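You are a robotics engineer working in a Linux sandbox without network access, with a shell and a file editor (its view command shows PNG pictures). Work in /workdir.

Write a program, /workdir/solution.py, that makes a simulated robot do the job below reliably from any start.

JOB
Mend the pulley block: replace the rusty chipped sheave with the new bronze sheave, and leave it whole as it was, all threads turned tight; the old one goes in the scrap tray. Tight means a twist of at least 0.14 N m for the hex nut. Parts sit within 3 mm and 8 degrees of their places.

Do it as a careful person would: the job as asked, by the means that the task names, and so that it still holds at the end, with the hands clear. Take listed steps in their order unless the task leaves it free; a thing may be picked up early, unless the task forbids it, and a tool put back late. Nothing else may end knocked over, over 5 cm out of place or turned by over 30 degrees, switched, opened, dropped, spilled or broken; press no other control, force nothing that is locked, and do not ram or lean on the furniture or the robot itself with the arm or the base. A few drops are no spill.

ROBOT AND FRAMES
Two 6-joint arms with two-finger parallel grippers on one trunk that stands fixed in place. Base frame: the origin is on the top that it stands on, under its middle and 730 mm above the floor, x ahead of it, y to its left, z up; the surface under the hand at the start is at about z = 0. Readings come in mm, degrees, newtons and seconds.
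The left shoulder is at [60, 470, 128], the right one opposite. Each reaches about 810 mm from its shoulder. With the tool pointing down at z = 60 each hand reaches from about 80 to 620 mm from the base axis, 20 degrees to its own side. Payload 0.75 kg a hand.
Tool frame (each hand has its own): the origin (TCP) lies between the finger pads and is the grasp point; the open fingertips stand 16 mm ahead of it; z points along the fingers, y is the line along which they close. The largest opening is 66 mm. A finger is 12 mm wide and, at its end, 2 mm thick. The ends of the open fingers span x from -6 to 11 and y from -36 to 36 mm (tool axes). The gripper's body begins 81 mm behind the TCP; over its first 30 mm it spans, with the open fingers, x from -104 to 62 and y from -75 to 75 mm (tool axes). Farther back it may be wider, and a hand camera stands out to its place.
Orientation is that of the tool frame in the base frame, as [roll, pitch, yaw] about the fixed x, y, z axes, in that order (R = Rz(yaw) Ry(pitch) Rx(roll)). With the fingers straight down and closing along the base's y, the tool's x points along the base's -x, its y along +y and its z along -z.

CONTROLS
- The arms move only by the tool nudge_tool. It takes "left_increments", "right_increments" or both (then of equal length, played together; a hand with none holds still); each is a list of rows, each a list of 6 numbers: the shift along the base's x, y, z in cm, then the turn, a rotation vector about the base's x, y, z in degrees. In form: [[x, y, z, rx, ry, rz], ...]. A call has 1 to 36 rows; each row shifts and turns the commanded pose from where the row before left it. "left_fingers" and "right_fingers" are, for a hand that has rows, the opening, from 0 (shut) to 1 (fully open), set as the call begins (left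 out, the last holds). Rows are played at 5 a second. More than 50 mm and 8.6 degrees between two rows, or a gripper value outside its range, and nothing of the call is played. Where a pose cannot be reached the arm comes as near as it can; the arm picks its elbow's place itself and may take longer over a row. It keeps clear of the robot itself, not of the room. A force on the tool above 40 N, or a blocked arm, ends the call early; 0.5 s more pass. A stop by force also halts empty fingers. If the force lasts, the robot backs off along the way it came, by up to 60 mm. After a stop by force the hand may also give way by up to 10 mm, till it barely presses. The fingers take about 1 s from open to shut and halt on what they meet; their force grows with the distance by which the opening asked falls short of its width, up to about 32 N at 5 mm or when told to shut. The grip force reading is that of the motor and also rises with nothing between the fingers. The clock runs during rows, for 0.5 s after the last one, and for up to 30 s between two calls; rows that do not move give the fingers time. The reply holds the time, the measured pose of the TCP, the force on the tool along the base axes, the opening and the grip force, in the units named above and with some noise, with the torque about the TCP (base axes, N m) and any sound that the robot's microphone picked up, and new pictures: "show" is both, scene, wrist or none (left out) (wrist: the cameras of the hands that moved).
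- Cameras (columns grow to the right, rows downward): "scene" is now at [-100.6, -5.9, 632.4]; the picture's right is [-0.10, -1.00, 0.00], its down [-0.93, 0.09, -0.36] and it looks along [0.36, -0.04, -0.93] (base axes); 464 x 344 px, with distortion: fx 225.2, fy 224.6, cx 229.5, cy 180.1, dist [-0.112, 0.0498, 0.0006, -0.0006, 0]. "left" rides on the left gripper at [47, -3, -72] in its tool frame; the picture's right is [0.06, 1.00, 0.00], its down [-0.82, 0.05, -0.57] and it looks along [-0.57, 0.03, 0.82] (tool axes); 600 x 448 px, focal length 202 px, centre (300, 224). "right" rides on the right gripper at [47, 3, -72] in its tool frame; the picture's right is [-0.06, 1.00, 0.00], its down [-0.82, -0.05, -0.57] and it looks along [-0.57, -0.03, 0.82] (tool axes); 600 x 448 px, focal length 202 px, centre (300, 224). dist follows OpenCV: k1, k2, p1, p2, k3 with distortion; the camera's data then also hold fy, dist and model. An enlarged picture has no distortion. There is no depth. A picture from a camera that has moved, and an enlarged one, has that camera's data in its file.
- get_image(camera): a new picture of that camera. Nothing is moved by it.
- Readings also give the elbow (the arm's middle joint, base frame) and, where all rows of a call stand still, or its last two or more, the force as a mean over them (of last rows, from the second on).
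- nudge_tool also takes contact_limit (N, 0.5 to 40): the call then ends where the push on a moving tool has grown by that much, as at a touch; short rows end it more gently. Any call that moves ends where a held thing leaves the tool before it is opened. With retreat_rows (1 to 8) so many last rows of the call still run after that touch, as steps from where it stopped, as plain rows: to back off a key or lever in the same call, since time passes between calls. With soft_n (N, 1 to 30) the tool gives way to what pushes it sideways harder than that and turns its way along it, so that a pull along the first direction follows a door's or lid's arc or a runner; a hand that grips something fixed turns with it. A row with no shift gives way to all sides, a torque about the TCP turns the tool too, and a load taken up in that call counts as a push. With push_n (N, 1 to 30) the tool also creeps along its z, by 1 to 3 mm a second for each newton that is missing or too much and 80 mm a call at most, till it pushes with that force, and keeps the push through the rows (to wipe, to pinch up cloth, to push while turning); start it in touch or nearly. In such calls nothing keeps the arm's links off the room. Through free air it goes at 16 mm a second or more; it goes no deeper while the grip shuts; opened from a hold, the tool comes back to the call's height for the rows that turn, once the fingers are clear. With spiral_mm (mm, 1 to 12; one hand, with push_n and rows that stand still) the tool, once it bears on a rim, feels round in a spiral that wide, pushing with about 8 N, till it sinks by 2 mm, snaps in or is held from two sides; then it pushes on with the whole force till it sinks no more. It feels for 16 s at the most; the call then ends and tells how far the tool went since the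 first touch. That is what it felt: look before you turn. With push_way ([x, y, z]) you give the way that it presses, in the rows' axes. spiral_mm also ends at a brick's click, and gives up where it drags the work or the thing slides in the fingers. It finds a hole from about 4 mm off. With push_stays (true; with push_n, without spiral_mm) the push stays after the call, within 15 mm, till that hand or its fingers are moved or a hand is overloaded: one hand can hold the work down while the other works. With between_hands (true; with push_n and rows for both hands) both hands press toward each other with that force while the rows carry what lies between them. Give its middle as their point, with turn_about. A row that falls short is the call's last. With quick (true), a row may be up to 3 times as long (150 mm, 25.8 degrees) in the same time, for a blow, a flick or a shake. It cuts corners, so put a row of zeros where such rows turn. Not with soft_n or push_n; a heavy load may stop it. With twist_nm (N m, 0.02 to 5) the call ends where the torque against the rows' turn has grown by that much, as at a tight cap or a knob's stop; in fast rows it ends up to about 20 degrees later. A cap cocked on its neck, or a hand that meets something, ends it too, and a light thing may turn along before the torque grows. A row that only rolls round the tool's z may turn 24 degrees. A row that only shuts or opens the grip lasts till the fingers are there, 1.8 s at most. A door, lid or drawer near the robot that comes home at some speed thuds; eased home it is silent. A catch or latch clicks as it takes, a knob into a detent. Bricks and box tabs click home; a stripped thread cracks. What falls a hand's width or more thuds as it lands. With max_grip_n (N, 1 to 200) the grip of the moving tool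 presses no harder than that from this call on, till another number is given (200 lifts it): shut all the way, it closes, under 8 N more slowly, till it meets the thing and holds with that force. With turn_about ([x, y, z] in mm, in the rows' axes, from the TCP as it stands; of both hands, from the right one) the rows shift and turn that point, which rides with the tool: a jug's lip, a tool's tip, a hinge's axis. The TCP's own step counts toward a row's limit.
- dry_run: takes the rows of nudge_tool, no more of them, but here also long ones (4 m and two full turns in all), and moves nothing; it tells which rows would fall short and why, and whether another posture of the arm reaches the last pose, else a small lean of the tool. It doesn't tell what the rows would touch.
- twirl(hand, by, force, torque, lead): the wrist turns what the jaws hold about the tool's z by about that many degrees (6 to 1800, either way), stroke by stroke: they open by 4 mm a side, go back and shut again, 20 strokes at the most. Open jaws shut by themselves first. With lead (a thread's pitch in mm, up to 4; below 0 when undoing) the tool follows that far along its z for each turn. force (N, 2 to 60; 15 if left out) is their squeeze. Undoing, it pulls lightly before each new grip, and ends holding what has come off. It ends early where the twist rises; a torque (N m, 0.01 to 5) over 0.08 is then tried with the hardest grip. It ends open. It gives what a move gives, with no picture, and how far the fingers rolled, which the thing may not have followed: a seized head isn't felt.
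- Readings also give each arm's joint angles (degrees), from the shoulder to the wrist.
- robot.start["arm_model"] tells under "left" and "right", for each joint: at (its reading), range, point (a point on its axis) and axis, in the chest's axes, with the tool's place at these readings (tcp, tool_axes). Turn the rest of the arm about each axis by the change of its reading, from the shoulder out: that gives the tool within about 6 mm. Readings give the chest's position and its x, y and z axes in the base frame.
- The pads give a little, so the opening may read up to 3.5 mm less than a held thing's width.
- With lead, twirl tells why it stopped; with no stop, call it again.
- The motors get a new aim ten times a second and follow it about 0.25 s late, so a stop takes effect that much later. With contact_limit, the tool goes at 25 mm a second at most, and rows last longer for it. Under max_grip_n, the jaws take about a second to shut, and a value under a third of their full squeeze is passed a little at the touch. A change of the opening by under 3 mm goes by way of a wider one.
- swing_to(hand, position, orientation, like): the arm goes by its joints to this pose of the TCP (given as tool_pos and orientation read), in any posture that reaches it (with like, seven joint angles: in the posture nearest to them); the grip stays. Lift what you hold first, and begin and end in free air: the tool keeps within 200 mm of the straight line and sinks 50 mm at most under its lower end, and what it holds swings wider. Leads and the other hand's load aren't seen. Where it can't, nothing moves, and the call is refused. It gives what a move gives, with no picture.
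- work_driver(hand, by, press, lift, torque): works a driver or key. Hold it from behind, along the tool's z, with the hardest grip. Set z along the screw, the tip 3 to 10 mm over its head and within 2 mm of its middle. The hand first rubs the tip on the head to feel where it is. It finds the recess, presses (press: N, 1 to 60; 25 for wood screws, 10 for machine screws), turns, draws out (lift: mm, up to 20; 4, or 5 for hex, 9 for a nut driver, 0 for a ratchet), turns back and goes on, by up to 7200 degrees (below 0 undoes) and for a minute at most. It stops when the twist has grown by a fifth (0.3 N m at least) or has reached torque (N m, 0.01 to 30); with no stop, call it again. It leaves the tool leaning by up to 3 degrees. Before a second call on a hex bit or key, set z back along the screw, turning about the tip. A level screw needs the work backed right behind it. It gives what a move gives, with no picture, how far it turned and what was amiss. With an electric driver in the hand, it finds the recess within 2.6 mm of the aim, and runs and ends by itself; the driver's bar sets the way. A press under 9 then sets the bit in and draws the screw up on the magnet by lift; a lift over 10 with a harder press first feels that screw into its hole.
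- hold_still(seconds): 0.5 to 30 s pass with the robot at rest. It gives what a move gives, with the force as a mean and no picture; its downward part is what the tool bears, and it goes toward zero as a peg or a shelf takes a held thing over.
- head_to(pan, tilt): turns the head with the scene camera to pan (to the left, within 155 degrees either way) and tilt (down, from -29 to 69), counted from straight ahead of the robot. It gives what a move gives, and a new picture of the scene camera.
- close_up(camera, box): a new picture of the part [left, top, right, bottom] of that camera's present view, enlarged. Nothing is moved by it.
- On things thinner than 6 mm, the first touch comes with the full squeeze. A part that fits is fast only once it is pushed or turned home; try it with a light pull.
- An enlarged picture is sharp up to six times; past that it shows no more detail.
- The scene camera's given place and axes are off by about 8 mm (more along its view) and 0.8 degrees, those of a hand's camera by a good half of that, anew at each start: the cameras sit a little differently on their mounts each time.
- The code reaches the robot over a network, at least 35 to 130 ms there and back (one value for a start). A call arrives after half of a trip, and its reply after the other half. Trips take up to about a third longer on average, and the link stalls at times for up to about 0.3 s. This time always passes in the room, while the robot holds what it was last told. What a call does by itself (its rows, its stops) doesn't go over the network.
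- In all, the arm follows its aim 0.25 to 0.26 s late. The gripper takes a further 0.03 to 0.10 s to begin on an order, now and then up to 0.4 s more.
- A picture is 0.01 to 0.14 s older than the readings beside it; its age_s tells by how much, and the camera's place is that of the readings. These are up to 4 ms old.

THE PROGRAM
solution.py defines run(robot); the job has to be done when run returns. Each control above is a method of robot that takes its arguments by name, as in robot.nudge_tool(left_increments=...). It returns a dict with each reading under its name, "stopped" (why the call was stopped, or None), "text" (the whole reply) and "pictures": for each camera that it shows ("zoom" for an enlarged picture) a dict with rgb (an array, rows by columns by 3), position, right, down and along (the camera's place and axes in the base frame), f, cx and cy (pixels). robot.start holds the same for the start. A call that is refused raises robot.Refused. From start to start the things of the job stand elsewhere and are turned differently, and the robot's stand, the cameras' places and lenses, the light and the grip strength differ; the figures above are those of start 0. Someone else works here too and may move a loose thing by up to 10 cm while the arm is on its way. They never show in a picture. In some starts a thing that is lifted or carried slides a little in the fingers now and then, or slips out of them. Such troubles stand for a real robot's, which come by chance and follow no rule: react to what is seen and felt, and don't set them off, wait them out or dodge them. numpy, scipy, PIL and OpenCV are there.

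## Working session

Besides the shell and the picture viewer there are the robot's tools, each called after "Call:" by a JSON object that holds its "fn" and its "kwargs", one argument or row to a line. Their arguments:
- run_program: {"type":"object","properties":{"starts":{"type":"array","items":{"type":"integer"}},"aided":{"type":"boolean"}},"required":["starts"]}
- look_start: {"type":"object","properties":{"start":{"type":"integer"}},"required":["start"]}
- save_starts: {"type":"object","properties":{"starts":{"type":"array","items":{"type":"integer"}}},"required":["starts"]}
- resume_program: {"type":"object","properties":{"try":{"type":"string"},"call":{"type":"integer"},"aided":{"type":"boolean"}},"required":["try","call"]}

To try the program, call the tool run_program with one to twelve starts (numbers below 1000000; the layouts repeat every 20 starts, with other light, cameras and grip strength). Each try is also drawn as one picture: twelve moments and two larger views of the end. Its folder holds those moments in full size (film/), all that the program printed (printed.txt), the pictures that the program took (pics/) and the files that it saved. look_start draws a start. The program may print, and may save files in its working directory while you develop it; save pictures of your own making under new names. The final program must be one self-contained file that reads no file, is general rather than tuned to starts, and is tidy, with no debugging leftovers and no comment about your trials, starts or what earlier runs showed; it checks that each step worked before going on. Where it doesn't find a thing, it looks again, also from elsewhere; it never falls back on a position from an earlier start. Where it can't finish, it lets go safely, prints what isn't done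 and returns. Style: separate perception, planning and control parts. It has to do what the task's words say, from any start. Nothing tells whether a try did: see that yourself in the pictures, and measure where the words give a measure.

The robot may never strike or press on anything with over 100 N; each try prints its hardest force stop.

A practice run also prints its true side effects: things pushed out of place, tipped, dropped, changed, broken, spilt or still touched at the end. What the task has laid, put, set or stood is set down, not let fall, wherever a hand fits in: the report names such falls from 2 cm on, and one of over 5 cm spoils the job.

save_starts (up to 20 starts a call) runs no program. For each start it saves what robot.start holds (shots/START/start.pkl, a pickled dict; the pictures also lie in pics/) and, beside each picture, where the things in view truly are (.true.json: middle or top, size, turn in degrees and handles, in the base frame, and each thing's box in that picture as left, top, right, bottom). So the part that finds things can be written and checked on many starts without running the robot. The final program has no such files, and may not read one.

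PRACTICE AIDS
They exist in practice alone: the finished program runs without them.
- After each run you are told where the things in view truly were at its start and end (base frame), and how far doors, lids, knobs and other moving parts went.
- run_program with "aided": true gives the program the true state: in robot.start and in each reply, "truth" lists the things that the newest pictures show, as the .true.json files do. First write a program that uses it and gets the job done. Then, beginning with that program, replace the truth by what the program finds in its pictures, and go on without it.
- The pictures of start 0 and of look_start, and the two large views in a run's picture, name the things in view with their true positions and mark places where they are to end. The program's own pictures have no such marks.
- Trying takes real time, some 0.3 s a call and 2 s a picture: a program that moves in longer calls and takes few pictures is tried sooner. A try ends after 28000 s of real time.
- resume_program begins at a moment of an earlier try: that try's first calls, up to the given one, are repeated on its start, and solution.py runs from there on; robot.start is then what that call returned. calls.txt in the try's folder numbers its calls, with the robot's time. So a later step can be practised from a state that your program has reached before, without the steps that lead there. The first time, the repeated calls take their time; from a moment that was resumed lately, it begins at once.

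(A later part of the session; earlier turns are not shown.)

```bash
cd /workdir && cat src/00_header.py src/10_geometry.py src/20_vision.py
```

```text
"""Mends a pulley block: takes it apart, scraps its rusty sheave, fits the bronze one and screws it together again.

Perception fits outlines of the parts to the pictures. Planning chooses hands, headings, routes and free
spots. Control moves the soft arms by sight and touch. The job ties them together and repeats a step that fails.
"""
import cv2
import numpy as np
from scipy.optimize import least_squares
from scipy.spatial.transform import Rotation


class Trouble(Exception):
    """A step of the job did not work."""


# ======================================================================================
# Geometry and kinematics (mm; angles in radians unless a name or docstring says degrees)
# ======================================================================================

DEG = np.pi / 180
UP = np.array([0.0, 0.0, 1.0])
JOINTS = [0, 1, 3, 4, 5, 6]  # the six real joints among the seven readings


def exp_rot(vector):
    return Rotation.from_rotvec(vector).as_matrix()


def log_rot(matrix):
    return Rotation.from_matrix(matrix).as_rotvec()


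def unit(vector):
    return vector / np.linalg.norm(vector)


def shortest_turn(a, b):
    """The rotation vector that takes the unit vector a to b."""
    axis = np.cross(a, b)
    sine = np.linalg.norm(axis)
    return axis * np.arctan2(sine, a @ b) / max(sine, 1e-12)


def pose(position=(0, 0, 0), rotation=np.eye(3)):
    result = np.eye(4)
    result[:3, :3] = rotation
    result[:3, 3] = position
    return result


def inverse(frame):
    return pose(-frame[:3, :3].T @ frame[:3, 3], frame[:3, :3].T)


def apply(frame, points):
    return np.asarray(points, float) @ frame[:3, :3].T + frame[:3, 3]


def level(xy, yaw=0.0, z=0.0):
    """Pose of a thing that lies flat."""
    return pose((xy[0], xy[1], z), exp_rot(UP * yaw))


def pointing_down(xy, z, yaw):
    """Tool pose with the fingers down and the tool's x (the camera's side) heading along yaw."""
    return pose((xy[0], xy[1], z), exp_rot(UP * yaw) @ np.diag([1.0, -1.0, -1.0]))


def raised(frame, height):
    return pose(UP * height) @ frame


def backed(tool, way):
    """The tool's pose drawn back along its fingers."""
    return tool @ pose(UP * -way)


def heading(frame):
    return np.arctan2(frame[1, 0], frame[0, 0])


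def direction(yaw):
    return np.array([np.cos(yaw), np.sin(yaw)])


def wrap(angle, period=2 * np.pi):
    return (angle + period / 2) % period - period / 2


def distance(a, b):
    return float(np.linalg.norm(np.asarray(a)[:2] - np.asarray(b)[:2]))


def difference(target, frame):
    """Shift and rotation vector, in base axes, that take frame to target."""
    return np.r_[target[:3, 3] - frame[:3, 3], log_rot(target[:3, :3] @ frame[:3, :3].T)]


def displaced(frame, step):
    return pose(frame[:3, 3] + step[:3], exp_rot(step[3:]) @ frame[:3, :3])


def along_sight(eye, point, height):
    """Where the line of sight from eye through point is at this height."""
    return eye + (point - eye) * (height - eye[2]) / (point[2] - eye[2])


def box_around(frame, half_x, half_y, top):
    return apply(frame, [(x, y, z) for x in (-half_x, half_x) for y in (-half_y, half_y) for z in (0, top)])


def polygon(radius, count):
    return radius * direction(np.arange(count) * 2 * np.pi / count).T


def rectangle(half_x, half_y):
    return np.array([(1, -1), (1, 1), (-1, 1), (-1, -1)]) * (half_x, half_y)


def tilt(frame):
    return np.arccos(min(1.0, abs(frame[2, 2])))


class Chain:
    """Forward and inverse kinematics of one arm."""

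    def __init__(self, start, side):
        model = start["arm_model"][side]
        chest = np.array(start["chest position"])
        axes, tool_axes = np.array(model["axis"])[JOINTS], np.array(model["tool_axes"])
        self.senses = np.r_[np.ones(5), np.sign(axes[5] @ tool_axes[2])]  # the last joint counts about the tool's z
        self.rest = self.angles_of(model["at"])
        self.limits = np.array(model["range"])[JOINTS] * DEG
        self.points = np.array(model["point"])[JOINTS] + chest
        self.axes = axes * (self.senses / np.linalg.norm(axes, axis=1))[:, None]
        self.tool = pose(np.array(model["tcp"]) + chest, exp_rot(log_rot(tool_axes.T)))
        self.shoulder = self.points[1]
        self.hand_length = np.linalg.norm(self.tool[:3, 3] - self.points[4])
        self.length = np.linalg.norm(self.points[2] - self.shoulder) + np.linalg.norm(self.points[4] - self.points[2])

    def angles_of(self, readings):
        return np.array(readings)[JOINTS] * self.senses * DEG

    def forward(self, angles):
        """Tool pose and Jacobian."""
        frame, axes, points = np.eye(4), [], []
        for axis, point, turn in zip(self.axes, self.points, exp_rot(self.axes * (angles - self.rest)[:, None])):
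            axes.append(frame[:3, :3] @ axis)
            points.append(apply(frame, point))
            frame = frame @ pose(point - turn @ point, turn)
        frame = frame @ self.tool
        return frame, np.vstack([np.cross(axes, frame[:3, 3] - points).T, np.transpose(axes)])

    def solve(self, target, seed):
        """Joint angles near seed that reach target, or None."""
        angles = np.array(seed, float)
        for _ in range(60):
            frame, jacobian = self.forward(angles)
            step = np.linalg.lstsq(jacobian, difference(target, frame), rcond=None)[0]
            size = np.abs(step).max()
            if size < 1e-6:
                return angles
            angles += step * min(1.0, 0.3 / size)
        return None

    def allows(self, angles):
        margin = np.array([3, 3, 6, 3, 3, 2]) * DEG
        return ((angles > self.limits[:, 0] + margin) & (angles < self.limits[:, 1] - margin)).all()

    def spare_reach(self, target):
        """How much farther the wrist could go from the shoulder with the tool at target."""
        wrist = target[:3, 3] - target[:3, 2] * self.hand_length
        return self.length - np.linalg.norm(wrist - self.shoulder)


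# ======================================================================================
# Perception: pictures, outlines of the parts, and fitting the one to the other
# ======================================================================================

# How an edge shows: by colour weights whose sum is higher inside it, or by any change of colour.
RED, GREY, DARK, ANY = np.float32([(1, -1.15, 0), (-1, 0, 1), (-0.33, -0.34, -0.33), (0, 0, 0)])
HUE_STRESS = np.float32(3 * np.eye(3) - 2 / 3)  # a change of hue counts thrice as much as one of shade


class View:
    """One picture with its camera's data."""

    def __init__(self, picture):
        self.rgb = picture["rgb"].astype(np.float32)
        self.size = np.array(self.rgb.shape[1::-1])
        self.focal = np.array([picture["f"], picture.get("fy", picture["f"])], float)
        self.centre = np.array([picture["cx"], picture["cy"]]) - 0.5
        self.dist = picture.get("dist")
        axes = np.array([picture["right"], picture["down"], picture["along"]]).T
        self.camera = pose(picture["position"], exp_rot(log_rot(axes)))
        self.hidden = np.zeros(self.rgb.shape[:2], np.uint8)
        self._blurred = {}

    def pixels(self, points):
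        """Pixels of points given in the camera's frame."""
        flat = points[..., :2] / np.maximum(points[..., 2:], 1.0)
        if self.dist is not None:
            r2 = (flat ** 2).sum(-1, keepdims=True)
            flat = flat * (1 + self.dist[0] * r2 + self.dist[1] * r2 ** 2)
        return flat * self.focal + self.centre

    def project(self, points):
        """Pixels of points given in the base frame."""
        return self.pixels(apply(inverse(self.camera), points))

    def sample(self, pixels, blur=1.0):
        blur = round(blur, 1)
        if blur not in self._blurred:
            self._blurred[blur] = cv2.GaussianBlur(self.rgb, (0, 0), blur)
        return cv2.remap(self._blurred[blur], pixels.astype(np.float32), None, cv2.INTER_LINEAR,
                         borderMode=cv2.BORDER_REPLICATE)

    def remove_shading(self):
        """Leaves the colours, but makes shadows and highlights equally bright."""
        shades = cv2.GaussianBlur(self.rgb, (0, 0), 1.0) + 8
        self.rgb, self._blurred = 130 * shades / shades.mean(-1, keepdims=True), {}

    def hide(self, polygon, margin=3):
        """Marks a part of the picture as covered by something nearer."""
        corners = np.clip(polygon, -20000, 20000).astype(np.int32).reshape(1, -1, 2)
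        cv2.fillPoly(self.hidden, corners, 1)
        cv2.polylines(self.hidden, corners, True, 1, 2 * margin)

    def hide_behind(self, points):
        self.hide(cv2.convexHull(self.project(points).astype(np.float32)))

    def shows(self, pixels):
        index = np.clip(np.round(pixels), 0, self.size - 1).astype(int)
        inside = ((pixels > 3) & (pixels < self.size - 4)).all(-1)
        return inside & (self.hidden[index[..., 1], index[..., 0]] == 0)


class Outline:
    """Points along a part's edges, in the part's frame.

    Edges run anticlockwise about their face; slack is how far (mm) an edge may lie off.
    """

    def __init__(self, least_share=0.55):
        self.least_share = least_share  # of the points that must meet an edge for the part to count as seen
        self.points, self.tangents = np.zeros((0, 3)), np.zeros((0, 3))
        self.looks, self.slack = np.zeros((0, 3), np.float32), np.zeros(0)

    def add(self, points, tangents, look, slack=0.05, keep=None):
        if keep is not None:
            chosen = keep(points)
            points, tangents = points[chosen], tangents[chosen]
        self.points = np.vstack([self.points, points])
        self.tangents = np.vstack([self.tangents, tangents])
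        self.looks = np.vstack([self.looks, np.tile(look, (len(points), 1))])
        self.slack = np.append(self.slack, [slack] * len(points))

    def line(self, a, b, look, step=2.0, trim=1.5, **options):
        a, b = np.array(a, float), np.array(b, float)
        length = np.linalg.norm(b - a)
        along = np.linspace(trim, length - trim, max(2, int(length / step)))[:, None]
        self.add(a + along * (b - a) / length, np.tile((b - a) / length, (len(along), 1)), look, **options)

    def circle(self, centre, radius, look, count=24, **options):
        angle = np.arange(count) * 2 * np.pi / count
        cos, sin, zero = np.cos(angle), np.sin(angle), np.zeros(count)
        self.add(np.array(centre) + radius * np.c_[cos, sin, zero], np.c_[-sin, cos, zero], look, **options)

    def thin_out(self, count):
        every = max(1, len(self.points) // count)
        self.points, self.tangents = self.points[::every], self.tangents[::every]
        self.looks, self.slack = self.looks[::every], self.slack[::every]

    def in_view(self, view, relative):
        """Pixels, outward unit normals and pixels per mm, for the part at `relative` in the camera's frame."""
        points = apply(relative, self.points)
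        pixels = view.pixels(points)
        along = view.pixels(apply(relative, self.points + 0.1 * self.tangents)) - pixels
        along /= np.linalg.norm(along, axis=1)[:, None] + 1e-9
        return pixels, np.c_[-along[:, 1], along[:, 0]], view.focal[0] / np.maximum(points[:, 2], 1.0)

    def contrast(self, view, pixels, across, blur):
        """How strongly each edge shows at pixels (candidates x points x 2), over +- across."""
        change = view.sample(pixels - across, blur) - view.sample(pixels + across, blur)
        stressed = cv2.transform(change, HUE_STRESS)
        return np.where(self.looks.any(1), np.einsum("cpk,pk->cp", change, self.looks),
                        np.sqrt(np.einsum("cpk,cpk->cp", stressed, stressed) / 3))


def placement_scores(view, outline, relative, offsets, tolerance):
    """For each of the part's poses relative @ offsets, how well its edges meet the picture's."""
    _, normals, scale = outline.in_view(view, relative)
    reach = max(1.0, tolerance * np.median(scale))
    scores = []
    for batch in np.array_split(relative @ offsets, len(offsets) // 2000 + 1):
        pixels = view.pixels(outline.points @ batch[:, :3, :3].transpose(0, 2, 1) + batch[:, None, :3, 3])
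        steps = outline.contrast(view, pixels, normals * reach, max(1.0, reach / 2))
        scores.append((np.tanh(steps / 25) * view.shows(pixels)).mean(1))
    return np.concatenate(scores)


def best_placement(view, outline, relative, offsets, tolerance):
    return offsets[placement_scores(view, outline, relative, offsets, tolerance).argmax()]


def offset_grid(span, step, yaws=(0.0,), heights=(0.0,)):
    shifts = np.arange(-round(span / step), round(span / step) + 1) * step
    x, y, z, yaw = (axis.ravel() for axis in np.meshgrid(shifts, shifts, heights, yaws))
    offsets = np.tile(np.eye(4), (len(x), 1, 1))
    offsets[:, :3, :3] = exp_rot(UP * yaw[:, None])
    offsets[:, :3, 3] = np.c_[x, y, z]
    return offsets


def coarse_search(view, shape, relative, doubt, yaw_doubt, height_doubt=0.0, finest=0.8):
    """The offset, in a part's own frame, that best lays its outline on the picture; searched from coarse to fine."""
    found = np.eye(4)
    while True:
        outline = shape(inverse(relative @ found)[:3, 3])
        radius = np.linalg.norm(outline.points[:, :2], axis=1).max()
        step = max(finest, min(doubt, radius) / 7)
        yaw_step = min(8 * DEG, 1.5 * step / radius)
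        yaws = np.arange(-round(yaw_doubt / yaw_step), round(yaw_doubt / yaw_step) + 1) * yaw_step
        heights = np.arange(-int(height_doubt / step / 3), int(height_doubt / step / 3) + 1) * step * 3
        found = found @ best_placement(view, outline, relative @ found, offset_grid(doubt, step, yaws, heights), step)
        if step <= finest:
            return found
        doubt, yaw_doubt, height_doubt = 2 * step, min(yaw_doubt, 1.5 * yaw_step), min(height_doubt, 4 * step)


def edge_candidates(view, outline, pixels, normals, span):
    """For each outline point, the offsets (pixels) along its normal of up to three clear edges."""
    offsets = np.arange(-span - 1, span + 1.01, 0.5)
    steps = outline.contrast(view, pixels + offsets[:, None, None] * normals, normals * 0.5, 1.0).T
    before, here, after = steps[:, :-2], steps[:, 1:-1], steps[:, 2:]
    strength = np.where((here >= before) & (here > after) & (here > 2.5), here, 0.0)
    place = offsets[1:-1] + 0.25 * (before - after) / np.minimum(before - 2 * here + after, -1e-6)
    order = np.argsort(-strength, axis=1)[:, :3]
    strength, place = np.take_along_axis(strength, order, 1), np.take_along_axis(place, order, 1)
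    return np.where(strength > 0.35 * strength[:, :1], place, 1e3)


class Fit:
    """Robust fit of some parameters, with a Gaussian prior about zero, to the edges in a picture.

    place(parameters) gives the part's pose in the camera's frame, and shape(eye) its outline as
    seen from a point in its own frame. spans are the search widths (mm) of the successive rounds.
    """

    POINTS_PER_MEASUREMENT = 8.0  # neighbouring edge points share their errors

    def __init__(self, view, shape, place, prior, start, spans):
        self.values = np.array(start, float)
        weight_of_prior = np.linalg.inv(prior)
        nudges = np.diag(np.sqrt(np.diag(prior)) * 1e-3)
        for span in spans:
            relative = place(self.values)
            outline = shape(inverse(relative)[:3, 3])
            pixels, normals, scale = outline.in_view(view, relative)
            shown = view.shows(pixels)
            width = max(2.0, (span + 2 * outline.slack.min()) * np.median(scale))
            candidates = edge_candidates(view, outline, pixels, normals, width)
            slopes = np.transpose([((view.pixels(apply(place(self.values + nudge), outline.points)) - pixels)
                                    * normals).sum(1) / nudge.max() for nudge in nudges])
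            noise = np.hypot(0.3, outline.slack * scale)
            change = np.zeros(len(start))
            for softness in (0.6, 0.4, 0.25, 0.2):
                misses = candidates - (slopes @ change)[:, None]
                miss = np.take_along_axis(misses, np.abs(misses).argmin(1)[:, None], 1)[:, 0]
                trust = shown / (1 + (miss / np.maximum(softness * width, 2 * noise)) ** 2) ** 2
                weights = trust / noise ** 2 / self.POINTS_PER_MEASUREMENT
                information = slopes.T @ (slopes * weights[:, None]) + weight_of_prior
                change += np.linalg.solve(information, slopes.T @ (weights * miss)
                                          - weight_of_prior @ (self.values + change))
            self.values += change
        self.covariance = np.linalg.inv(information)
        self.outline, self.relative = outline, place(self.values)
        self.met = shown & (np.abs(miss) < 3 * noise)
        self.matches = int(self.met.sum())
        self.share = self.matches / max(1, shown.sum())
        self.good = self.matches >= 30 and self.share >= outline.least_share


def fit_level(view, shape, guess, doubt, yaw_doubt, height_doubt):
    """Pose of a part that lies level near guess, with the camera where the view has it; and the fit."""
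    relative = inverse(view.camera) @ guess
    found = coarse_search(view, shape, relative, doubt, yaw_doubt, min(doubt, height_doubt))
    fit = Fit(view, shape, lambda values: relative @ level(values[:2], values[3], values[2]),
              np.diag([doubt, doubt, 12.0, 1.0]) ** 2, np.r_[found[:3, 3], heading(found)], (1.5, 1.0, 0.6, 0.4))
    return view.camera @ fit.relative, fit


def edge_on(relative):
    """Whether a part at this pose in the camera's frame shows too little of its face to be told."""
    return unit(inverse(relative)[:3, 3])[2] < 0.2


def fit_free(view, shape, guess, doubt, yaw_doubt):
    """Pose of a part that lies near guess and may lean, with the camera where the view has it; and the fit."""
    relative = inverse(view.camera) @ guess
    start = relative @ coarse_search(view, shape, relative, doubt, yaw_doubt, doubt)
    prior = np.diag([30.0, 30.0, 30.0, 15 * DEG, 15 * DEG, 4 * yaw_doubt + 1e-3]) ** 2
    fit = max((Fit(view, shape, lambda values: start @ pose(values[:3], exp_rot(values[3:])), prior, np.zeros(6),
                   wide + (1.5, 1.0, 0.6, 0.4)) for wide in ((4.0, 3.0, 2.0), (2.0,))), key=lambda fit: fit.share)
    fit.good &= fit.share > 0.66 and not edge_on(fit.relative)
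    return view.camera @ fit.relative, fit


def attitudes(part):
    """The poses about its own middle in which a fallen part may lie."""
    yaws, pitches = [0.0], range(-70, 71, 10)
    if part.period:
        yaws, pitches = heading(part.pose) + np.arange(-part.period / 2, part.period / 2, 6 * DEG), (-16, 0, 16)
    leans = exp_rot(np.array([(roll, pitch, 0) for roll in range(-70, 71, 10) for pitch in pitches]) * DEG)
    return [level((0, 0), yaw) @ pose(rotation=lean) @ pose(UP * -part.height / 2)
            for lean in leans if lean[2, 2] > 0.3 for yaw in yaws]


def leaning_guesses(view, part, middle, doubt, foot, count):
    """The few poses, leaning or level, that best suit the picture of a part whose lowest point is at the height foot.

    The part's middle is seen about where the point middle is.
    """
    shifts, guesses = offset_grid(doubt, 2.5), []
    for attitude in attitudes(part):
        guess = pose(along_sight(view.camera[:3, 3], middle, foot - part.foot(attitude))) @ attitude
        relative = inverse(view.camera) @ guess
        if not edge_on(relative):
            outline, offsets = part.outline(inverse(relative)[:3, 3]), inverse(attitude) @ shifts @ attitude
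            outline.thin_out(80)
            scores = placement_scores(view, outline, relative, offsets, 2.0)
            guesses.append((scores.max(), guess @ offsets[scores.argmax()]))
    return [guess for _, guess in sorted(guesses, key=lambda pair: -pair[0])[:count]]
```

```bash
cd /workdir && cat src/23_things.py src/24_handcam.py
```

```text
# ---- The things of the job, and what is known of them ----

class Thing:
    """Something on the table. Its pose is None until it has been seen."""

    name, colour, outline = "", "", None
    corners, height = None, 0.0
    period = np.pi  # the least turn after which it looks the same
    columns = []  # its bulk, roughly, as round uprights (x, y, radius, top)
    pose, mounted = None, False
    fallen = False  # whether it may be leaning, or lying on something

    @property
    def radius(self):
        return np.linalg.norm(self.corners, axis=1).max()

    def hull(self, frame):
        return apply(frame, [(*corner, z) for corner in self.corners for z in (0, self.height)])

    def foot(self, frame):
        return self.hull(frame)[:, 2].min()

    def surroundings(self, frame, margin):
        return box_around(frame, *(self.corners.max(0) + margin), self.height)


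class Tray(Thing):
    name, colour, outline = "scrap tray", "grey", staticmethod(tray_outline)
    corners, height = TRAY_CORNERS, 26.0
    columns = [(*spot, 3, 24) for spot in np.vstack(np.linspace(corners, np.roll(corners, 1, axis=0), 12))]

    def holds(self, part):
        if part.mounted or tilt(part.pose) > 10 * DEG:
            return False
        return (np.abs(apply(inverse(self.pose), part.pose[:3, 3])[:2]) < 32).all()


class Part(Thing):
    """A thing that is taken off the block or put on it. While it is mounted, the block's pose gives its own."""

    width = opening = 0.0  # of the fingers: on it, and to go round it
    grip_height = grip_ahead = 0.0  # of the fingertips above its underside; of its middle along the tool's x
    grip_play = 1.5  # how far off its middle the fingers may shut
    weight = 0.0  # N
    entry = 0.0  # height of the tips of the posts that it goes over
    holes = [(0.0, 0.0, 0.0)]
    steps_aside = [(0.0, 0.0, 0.0)]  # moves of the tool after which the camera sees past it to its posts

    def __init__(self, name, seat, mounted):
        self.name, self.seat, self.mounted = name, seat, mounted

    @property
    def columns(self):
        return [(x, y, self.corners[:, 1].max(), self.height) for x, y, _ in [(0, 0, 0), *self.holes]]

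    @property
    def hover_height(self):
        """From the grasp up to where the fingers are just clear."""
        return self.height + 7 - self.grip_height * (not self.mounted)

    def lose(self):
        """Notes that it is no longer known how the part lies."""
        self.mounted, self.fallen = False, True

    def grasp(self, frame, yaw, pitch=0.0):
        """The tool's pose for gripping the part at frame, heading as near to yaw as its shape allows."""
        turn = yaw - heading(frame)
        if self.period:
            turn -= wrap(turn, self.period)
        tips = pointing_down((0, 0), self.grip_height + 4 * abs(np.sin(pitch)), turn)
        return frame @ tips @ pose(rotation=exp_rot((0, pitch, 0))) @ pose((-self.grip_ahead, 0, -FINGERTIP))


class Sheave(Part):
    outline, corners, height, period = staticmethod(sheave_outline), polygon(28.5, 16), SHEAVE_HEIGHT, 0.0
    width, opening, grip_height, grip_ahead, weight, entry = 55.2, 66.0, 2.8, 2.5, 3.2, PIN_TOP
    turns_on_seat = (0.0, np.pi)  # the fingers fit only beside the block's long sides

    def __init__(self, name, colour, mounted):
        super().__init__(name, pose(UP * SHEAVE_SEAT), mounted)
        self.colour = colour


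class Cheek(Part):
    colour, outline, corners, height = "red", staticmethod(cheek_outline), CHEEK_CORNERS, CHEEK_HEIGHT
    width, opening, grip_height, grip_ahead, weight, entry = 23.7, 40.0, 6.6, 3.0, 3.7, STUD_TOP
    holes = [(-STUD_X, 0.0, 0.0), (STUD_X, 0.0, 0.0)]
    steps_aside = [(-22.0, -66.0, 0.0), (-22.0, 66.0, 0.0)]
    turns_on_seat = (0.0,)

    def __init__(self):
        super().__init__("upper cheek", pose(UP * CHEEK_SEAT), True)


class Nut(Part):
    outline, corners, height, period = staticmethod(loose_nut_outline), NUT_CORNERS, NUT_HEIGHT, 60 * DEG
    width, opening, grip_play, entry = 12.0, 32.0, 0.7, STUD_TOP
    steps_aside = [(-25.0, 0.0, 0.0)]
    PITCH, THREAD = 1.25, 7.5

    def __init__(self, name, end):
        super().__init__(name, pose((end * STUD_X, 0, NUT_SEAT)), True)
        self.turns_on_seat = np.pi * (end > 0) + np.arange(-90, 91, 30) * DEG  # with the camera over the block
        self.lift = 0.0  # how far up its thread it stands

    def lose(self):
        self.mounted = False

    @property
    def grip_height(self):
        return max(3.1, self.lift + 0.3) if self.mounted else 1.3

    @property
    def height_play(self):
        """How far off that height the fingers may shut."""
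        return 0.8 + 0.2 * max(0.0, self.lift)


class Block(Thing):
    """The lower cheek with its hook, studs and pin."""

    name, colour, corners, height = "pulley block", "red", CHEEK_CORNERS, STUD_TOP
    columns = [(end * x, 0, radius, top) for end in (-1, 1) for x, radius, top in
               [(0, 6, PIN_TOP), (STUD_X, 11, CHEEK_SEAT), (STUD_X, 4, STUD_TOP), (68, 8, 22), (84, 8, 22)]]

    def __init__(self, cheek, sheaves):
        self.cheek, self.sheaves = cheek, sheaves

    @property
    def outline(self):
        if self.cheek.mounted:
            return closed_block_outline
        return block_with_sheave_outline if any(sheave.mounted for sheave in self.sheaves) else open_block_outline

    def place_of(self, part):
        return self.pose @ part.seat if part.mounted else part.pose


# ---- Searching the whole table ----

def peaks(places, scores, spacing, count):
    """The best few of these places, no two nearer than spacing."""
    for _ in range(count):
        if scores.max() < 0.12:
            return
        best = places[scores.argmax()]
        yield best
        scores = scores * (np.linalg.norm(places - best, axis=1) > spacing)


class TableMap:
    """A picture laid onto the table, with each cell's colour judged against the wood's."""

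    CELL = 2.0
    CORNER = np.array([-40.0, -480.0])
    CELLS = np.stack(np.meshgrid(np.arange(340), np.arange(500), indexing="ij"), -1) * CELL + CORNER

    def __init__(self, view, height):
        points = apply(inverse(view.camera), np.dstack([self.CELLS, np.full(self.CELLS.shape[:2], height)]))
        pixels = view.pixels(points)
        self.seen = view.shows(pixels) & (points[..., 2] > 10)
        shades = np.log(view.sample(pixels, 0.6) + 8)
        within_reach = self.seen & (np.abs(self.CELLS - (250, 0)) < (200, 330)).all(-1)
        wood = np.median(shades[within_reach if within_reach.any() else self.seen], axis=0)
        red, green, blue = np.moveaxis(shades - wood, -1, 0)
        light = green - cv2.blur(np.clip(green, -0.3, 0.3), (41, 41))
        odd = (np.hypot(red - green, green - blue) > 0.14) | (np.abs(light) > 0.35)
        self.colours = {"red": (red - green > 0.25) & (green - blue < 0.1), "grey": red - blue < -0.17,
                        "rust": (red - green > 0.22) & (green - blue > 0.05),
                        "bronze": (green - blue > 0.22) & (red - green < 0.25)}
        self.bare = self.seen & ~odd
        taken = self.opened(~self.bare, 6)
        paper = self.opened(self.colours["grey"] & (green > 0.1), 16)
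        self.room = np.minimum(self.distances(taken), self.distances(paper) - 50)
        leaflet = self.opened(1 - self.opened(1 - paper, 100), 130)
        self.past_leaflet = self.distances(1 - leaflet) - self.distances(leaflet)  # how far beyond its foot

    def opened(self, mask, width):
        return cv2.morphologyEx(mask.astype(np.uint8), cv2.MORPH_OPEN, np.ones((int(width / self.CELL),) * 2))

    def distances(self, mask):
        return np.minimum(cv2.distanceTransform(1 - mask, cv2.DIST_L2, 5), 500) * self.CELL

    def share_of(self, mask, inner, outer):
        """For each cell, the share of the ring about it that is in mask."""
        offsets = np.arange(-int(outer / self.CELL), int(outer / self.CELL) + 1) * self.CELL
        radii = np.hypot(offsets, offsets[:, None])
        ring = ((radii >= inner) & (radii <= outer)).astype(np.float32)
        return cv2.filter2D(mask.astype(np.float32), -1, ring / ring.sum())

    def patches(self, thing, count):
        """The middles of the patches most like the thing in colour and size, with wood about them."""
        radius = np.linalg.norm(thing.corners, axis=1).mean() * 0.9
        scores = self.share_of(self.colours[thing.colour] & self.seen, 0, radius)
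        scores *= np.maximum(self.share_of(self.bare, radius + 4, radius + 40), 0.7 * thing.fallen)
        scores = cv2.GaussianBlur(scores, (0, 0), 1 + radius / 20)
        return peaks(self.CELLS.reshape(-1, 2), scores.ravel(), radius * 0.7 if thing.fallen else radius + 8, count)

    def at(self, values, points):
        """A map's values at these points."""
        cells = np.round((np.asarray(points)[..., :2] - self.CORNER) / self.CELL).astype(int)
        cells = np.clip(cells, 0, np.array(values.shape) - 1)
        return values[cells[..., 0], cells[..., 1]]

    def room_at(self, points):
        """How far each point is from anything that lies on the table."""
        return self.at(self.room, points)


class Camera:
    """The scene camera; and what all cameras can do."""

    HEIGHT_DOUBT = 0.0  # how much of an error in its own height shows in the size of things
    FALLEN_FEET = (0.0,)  # the heights at which a fallen part is sought, so far as they differ in its size

    def __init__(self, link, name):
        self.link, self.name = link, name
        self.whole = View(link.start["pictures"][name])

    @property
    def pose(self):
        return self.whole.camera

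    def prepared(self, view):
        return view

    def picture(self):
        self.whole = View(self.link.call("get_image", camera=self.name)["pictures"][self.name])
        return self.prepared(self.whole)

    def enlarge(self, points):
        """An enlarged picture that holds these points of the base frame."""
        pixels = self.whole.pixels(apply(inverse(self.pose), points))
        middle = (pixels.min(0) + pixels.max(0)) / 2
        low = np.clip(np.minimum(pixels.min(0) - 6, middle - 30), 0, self.whole.size - 60)
        high = np.clip(pixels.max(0) + 6, low + 60, self.whole.size)
        reply = self.link.call("close_up", camera=self.name, box=[int(edge) for edge in (*low, *high)])
        return View(reply["pictures"]["zoom"])

    def look_at(self, points):
        return self.prepared(self.enlarge(points))

    def examine(self, thing, guess, doubt, yaw_doubt, in_front=None):
        """How well the thing is seen to lie level near guess (0 if it is not), and its pose."""
        view = self.look_at(box_around(guess, thing.radius + doubt, thing.radius + doubt, thing.height))
        if in_front is not None:
            view.hide_behind(in_front)
        if thing.colour == "grey":
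            view.remove_shading()
        found, fit = fit_level(view, thing.outline, guess, doubt, min(yaw_doubt, thing.period / 2), self.HEIGHT_DOUBT)
        if isinstance(thing, Tray):  # being nearly square, it is easily mistaken by a quarter turn
            turned = fit_level(view, thing.outline, found @ level((0, 0), np.pi / 2), 8.0, 0.0, self.HEIGHT_DOUBT)
            found, fit = max((found, fit), turned, key=lambda result: result[1].matches)
        place = along_sight(view.camera[:3, 3], found[:3, 3], guess[2, 3])
        return fit.share * fit.good, level(place, heading(found), place[2])

    def examine_fallen(self, part, middle):
        """How well the part is seen about middle, however it leans (0 if it is not), and its pose."""
        doubt = 0.45 * part.radius
        view = self.look_at(box_around(level(middle), part.radius + doubt, part.radius + doubt, 40))
        fits = [fit_free(view, part.outline, guess, 3.0, min(4 * DEG, part.period))
                for foot in self.FALLEN_FEET for guess in leaning_guesses(view, part, middle, doubt, foot, 8)]
        share, found = max(((fit.share * fit.good, found) for found, fit in fits), key=lambda pair: pair[0])
        foot = part.foot(found)
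        if foot < 15:  # it is taken to touch the table
            found[:3, 3] = along_sight(view.camera[:3, 3], found[:3, 3], found[2, 3] - foot)
        return share * (foot < STUD_TOP + 20), found

    def small_shapes(self, thing, middle, count):
        """The places about middle, with wood round them, whose edges are most like those of this small thing."""
        view = self.look_at(box_around(level(middle), 125, 125, 0))
        relative = inverse(view.camera) @ level(middle)
        offsets = offset_grid(120, 1.5, np.arange(3) * thing.period / 3)
        places, table = offsets[:, :2, 3] + middle, TableMap(view, 0.0)
        scores = placement_scores(view, thing.outline(inverse(relative)[:3, 3]), relative, offsets, 1.0)
        scores *= table.at(table.share_of(table.bare | ~table.seen, thing.radius + 2, thing.radius + 12), places)
        return peaks(places, scores, 2 * thing.radius, count)

    def sightings(self, view, thing, middle, taken):
        """Examines the place where the thing was, then whatever looks like it."""
        if thing.pose is not None and not thing.fallen and view.shows(view.project(thing.pose[:3, 3])):
            yield self.examine(thing, thing.pose, 15.0, 30 * DEG)
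        height = thing.height / 2 + 10 * thing.fallen
        places = TableMap(view, height).patches(thing, 6) if thing.colour else self.small_shapes(thing, middle, 5)
        for place in (place for place in places if view.shows(view.project((*place, 0.0)))):
            if thing.fallen:
                yield self.examine_fallen(thing, np.r_[place, height])
            elif all(distance(place, other) > min(25.0, 2 * thing.radius) for other in taken):
                guess = level(place, 0.0 if thing.pose is None else heading(thing.pose))
                yield self.examine(thing, guess, 6 + thing.radius / 4, np.pi)

    def search(self, view, thing, middle, taken):
        """The thing's pose, but none at the places taken; or None. A small thing is looked for about middle only."""
        best = 0.0, None
        for sighting in self.sightings(view, thing, middle, taken):
            best = max(best, sighting, key=lambda result: result[0])
            if best[0] > 0.75:
                break
        return best[1]


class Scene:
    """What lies where, kept up to date with the scene camera."""

    GAZES = [(0, 62), (30, 55), (-30, 55)]  # the head's pan and tilt, degrees

    def __init__(self, link):
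        self.link, self.camera = link, Camera(link, "scene")
        self.old, self.new = Sheave("rusty sheave", "rust", True), Sheave("bronze sheave", "bronze", False)
        self.nuts = [Nut("first nut", 1), Nut("second nut", -1)]
        self.cheek, self.tray = Cheek(), Tray()
        self.block = Block(self.cheek, (self.old, self.new))
        self.table = None

    def loose_parts(self):
        return [part for part in (self.old, self.new, self.cheek, *self.nuts) if not part.mounted]

    def others(self, thing):
        return [other for other in (self.block, self.tray, *self.loose_parts())
                if other is not thing and other.pose is not None]

    def search(self, camera, view, thing, middle):
        """Updates the thing's pose from this camera. Tells whether it was seen."""
        taken = [other.pose[:3, 3] for other in self.others(thing) if other is not self.tray and thing is not self.tray]
        found = camera.search(view, thing, middle, taken)
        if found is not None:
            thing.pose = found
        return found is not None

    def survey(self, things):
        """Maps the table and looks for these things. Returns those that it does not see."""
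        for pan, down in self.GAZES:
            view = self.camera.whole = View(self.link.call("head_to", pan=pan, tilt=down)["pictures"]["scene"])
            if pan == 0:
                self.table = TableMap(view, 0.0)
            things = [thing for thing in things
                      if not self.search(self.camera, view, thing, None if thing.pose is None else thing.pose[:2, 3])]
            if not things:
                break
        return things


# ---- Looking closely ----

class HandCamera(Camera):
    """Finds parts relative to one hand, and learns from them how far the arm's readings are off."""

    HEIGHT_DOUBT, FALLEN_FEET = 10.0, (0.0, 33.0)
    ERROR_PRIOR = np.r_[np.array([0.8, 1.0, 1.2, 3.5, 3.0, 4.0]) * DEG, [3.0] * 3]
    ERROR_PLAY = np.r_[np.array([0.03, 0.03, 0.05, 0.1, 0.1, 0.1]) * DEG, [0.2] * 3]

    def __init__(self, link, arm):
        super().__init__(link, arm.side)
        self.arm = arm
        self.stated_mount = inverse(arm.tool) @ self.whole.camera
        self.mount = self.stated_mount
        self.covariance = np.diag(self.ERROR_PRIOR ** 2)
        self.last_angles, self.last_load = arm.angles, 0.0
        self.fit_mount(self.whole, offset_grid(9, 0.75, heights=np.arange(-14, 14.1, 2)))

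    @property
    def pose(self):
        return self.arm.tool @ self.mount

    def prepared(self, view):
        """Gives the view its true place, and hides the fingers in it."""
        view.camera = self.pose
        for side in (1, -1):
            edge = view.pixels(apply(inverse(self.mount), finger_corners(self.arm.opening, side, 30.0, 75.0)))
            far = 10 * view.focal[0]
            view.hide(np.vstack([edge, edge[-1] + (0, far), edge[0] + (side * far, -0.08 * far)]))
        return view

    def fit_mount(self, view, offsets):
        """Finds where the camera truly sits on the hand, from the outline of the fingers."""
        outline = fingers_outline(self.arm.opening)
        stated = inverse(self.stated_mount)
        offset = best_placement(view, outline, inverse(self.mount), offsets, 1.2)
        start = difference(inverse(self.mount) @ offset, stated)
        fit = Fit(view, lambda eye: outline, lambda values: displaced(stated, values),
                  np.diag(np.r_[3, 3, 5, [0.3 * DEG] * 3] ** 2), start, (2.5, 1.5, 1.0, 0.5, 0.5))
        if fit.share > 0.7:
            self.mount = inverse(fit.relative)
        return fit.share > 0.7

    def refine_mount(self):
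        """Refines the mount by an enlarged picture of the open fingers."""
        view = self.enlarge(apply(self.arm.tool, fingers_outline(self.arm.opening).points))
        if not self.fit_mount(view, offset_grid(2, 0.5, heights=np.arange(-3, 3.1))):
            self.fit_mount(view, offset_grid(9, 0.75, heights=np.arange(-14, 14.1, 2)))

    def doubt_errors(self):
        self.covariance = np.diag(self.ERROR_PRIOR ** 2)

    def reconcile(self, sightings):
        """Corrects the arm's errors so that sightings (joint readings, place in the tool's frame) of a point agree."""
        arm, weight = self.arm, np.linalg.cholesky(np.linalg.inv(self.covariance)).T

        def misses(change):
            places = np.array([apply(arm.tool_at(angles, arm.errors + change), point) for angles, point in sightings])
            return np.r_[weight @ change, (places - places.mean(0) * (1, 1, 0)).ravel() / 0.5]

        result = least_squares(misses, np.zeros(9), x_scale=self.ERROR_PRIOR)
        arm.errors, self.covariance = arm.errors + result.x, np.linalg.inv(result.jac.T @ result.jac)

    def locate(self, view, shape, guess, doubt, yaw_doubt):
        """Pose of a part that lies level near guess, or None. Also corrects the arm's errors."""
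        arm, angles = self.arm, self.arm.angles
        moved = np.abs(angles - self.last_angles)[:5].max() / (8 * DEG) + abs(arm.load - self.last_load)
        covariance = self.covariance + np.diag((self.ERROR_PLAY * (1 + min(4.0, moved))) ** 2)
        jacobian = np.c_[arm.chain.forward(angles)[1], np.eye(6, 3)][:3]
        spread = jacobian @ covariance @ jacobian.T
        found = coarse_search(view, shape, inverse(self.pose) @ guess, doubt, yaw_doubt, 2 * np.sqrt(spread[2, 2]),
                              finest=min(0.8, doubt / 7))
        start = guess @ level(found[:2, 3], heading(found))
        sink = -found[2, 3] * covariance @ jacobian.T @ np.linalg.inv(spread)[2]

        def part(values):
            return start @ level(values[9:11], values[11])

        def place(values):
            return inverse(arm.tool_at(angles, arm.errors + values[:9]) @ self.mount) @ part(values)

        prior = np.diag(np.r_[np.zeros(9), 30.0, 30.0, 3 * yaw_doubt + 1e-4] ** 2)
        prior[:9, :9] = covariance
        spans = (4.0, 3.0, 2.0) * bool(spread[2, 2] > 9) + (1.5, 1.0, 0.6, 0.6)
        fit = Fit(view, shape, place, prior, np.r_[sink, 0, 0, 0], spans)
        if not fit.good:
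            return None
        arm.errors = arm.errors + fit.values[:9]
        self.covariance, self.last_angles, self.last_load = fit.covariance[:9, :9], angles, arm.load
        return part(fit.values)

    @staticmethod
    def locate_fallen(view, shape, guess, doubt, yaw_doubt):
        """Pose of a part that may lean near guess, or None."""
        found, fit = fit_free(view, shape, guess, doubt, yaw_doubt)
        return found if fit.good else None

    def stud(self, guess):
        """Pose of the stud that stands near guess, or None."""
        view = self.look_at(box_around(raised(guess, STUD_TOP), 8, 8, 0))
        relative = inverse(view.camera) @ guess
        offsets = offset_grid(2.4, 0.2)
        scores = placement_scores(view, stud_outline(None), relative, offsets, 0.2)
        fits = [Fit(view, stud_outline, lambda values: relative @ level(values), np.eye(2) * 9, start, (0.4, 0.3))
                for start in peaks(offsets[:, :2, 3], scores / max(scores.max(), 1e-6), 0.7, 4)]
        fit = max(fits, key=lambda fit: fit.share, default=None)
        return view.camera @ fit.relative if fit and fit.good else None

    def on_stud(self, seat, lift):
        """Pose of the nut that stands about lift above its seat, or None."""
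        guess = raised(seat, lift)
        view = self.look_at(box_around(guess, 14, 14, 10))
        relative = inverse(view.camera) @ guess
        offsets = offset_grid(0.4, 0.4, np.arange(-30, 30, 4) * DEG, np.arange(-lift - 1, 10 - lift, 0.7))
        found = best_placement(view, nut_outline(inverse(relative)[:3, 3]), relative, offsets, 0.4)
        fit = Fit(view, nut_outline, lambda values: relative @ level(values[:2], values[3], values[2]),
                  np.diag([0.3, 0.3, 10.0, 1.0]) ** 2, np.r_[found[:3, 3], heading(found)], (0.8, 0.5, 0.3))
        return view.camera @ fit.relative if fit.good else None

    def in_hand(self, part, guess, doubt):
        """Pose, in the tool's frame, of a part that is held about as guess has it; or None."""
        view = self.look_at(part.surroundings(self.arm.tool @ guess, doubt + 2))
        found = guess @ coarse_search(view, part.outline, inverse(self.mount) @ guess, doubt, 0.0, doubt, finest=0.6)
        prior = np.diag([doubt, 1.0, doubt, 2 * DEG, doubt * DEG, 3 * DEG]) ** 2
        fit = max((Fit(view, part.outline, lambda values: inverse(self.mount) @ displaced(guess, values),
                       prior, start, (doubt / 3, 2.0, 1.2, 0.8, 0.5, 0.4))
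                   for start in (difference(found, guess), np.zeros(6), np.eye(6)[2] * 0.7 * doubt)),
                  key=lambda fit: fit.share)
        return displaced(guess, fit.values) if fit.good else None
```

```bash
cd /workdir && cat src/*.py > solution.py && cp solution.py /tmp/final_b.py && rm -rf /tmp/src24 && cp -r src /tmp/src24 && python3 -m py_compile solution.py
```

```text
(no output)
```

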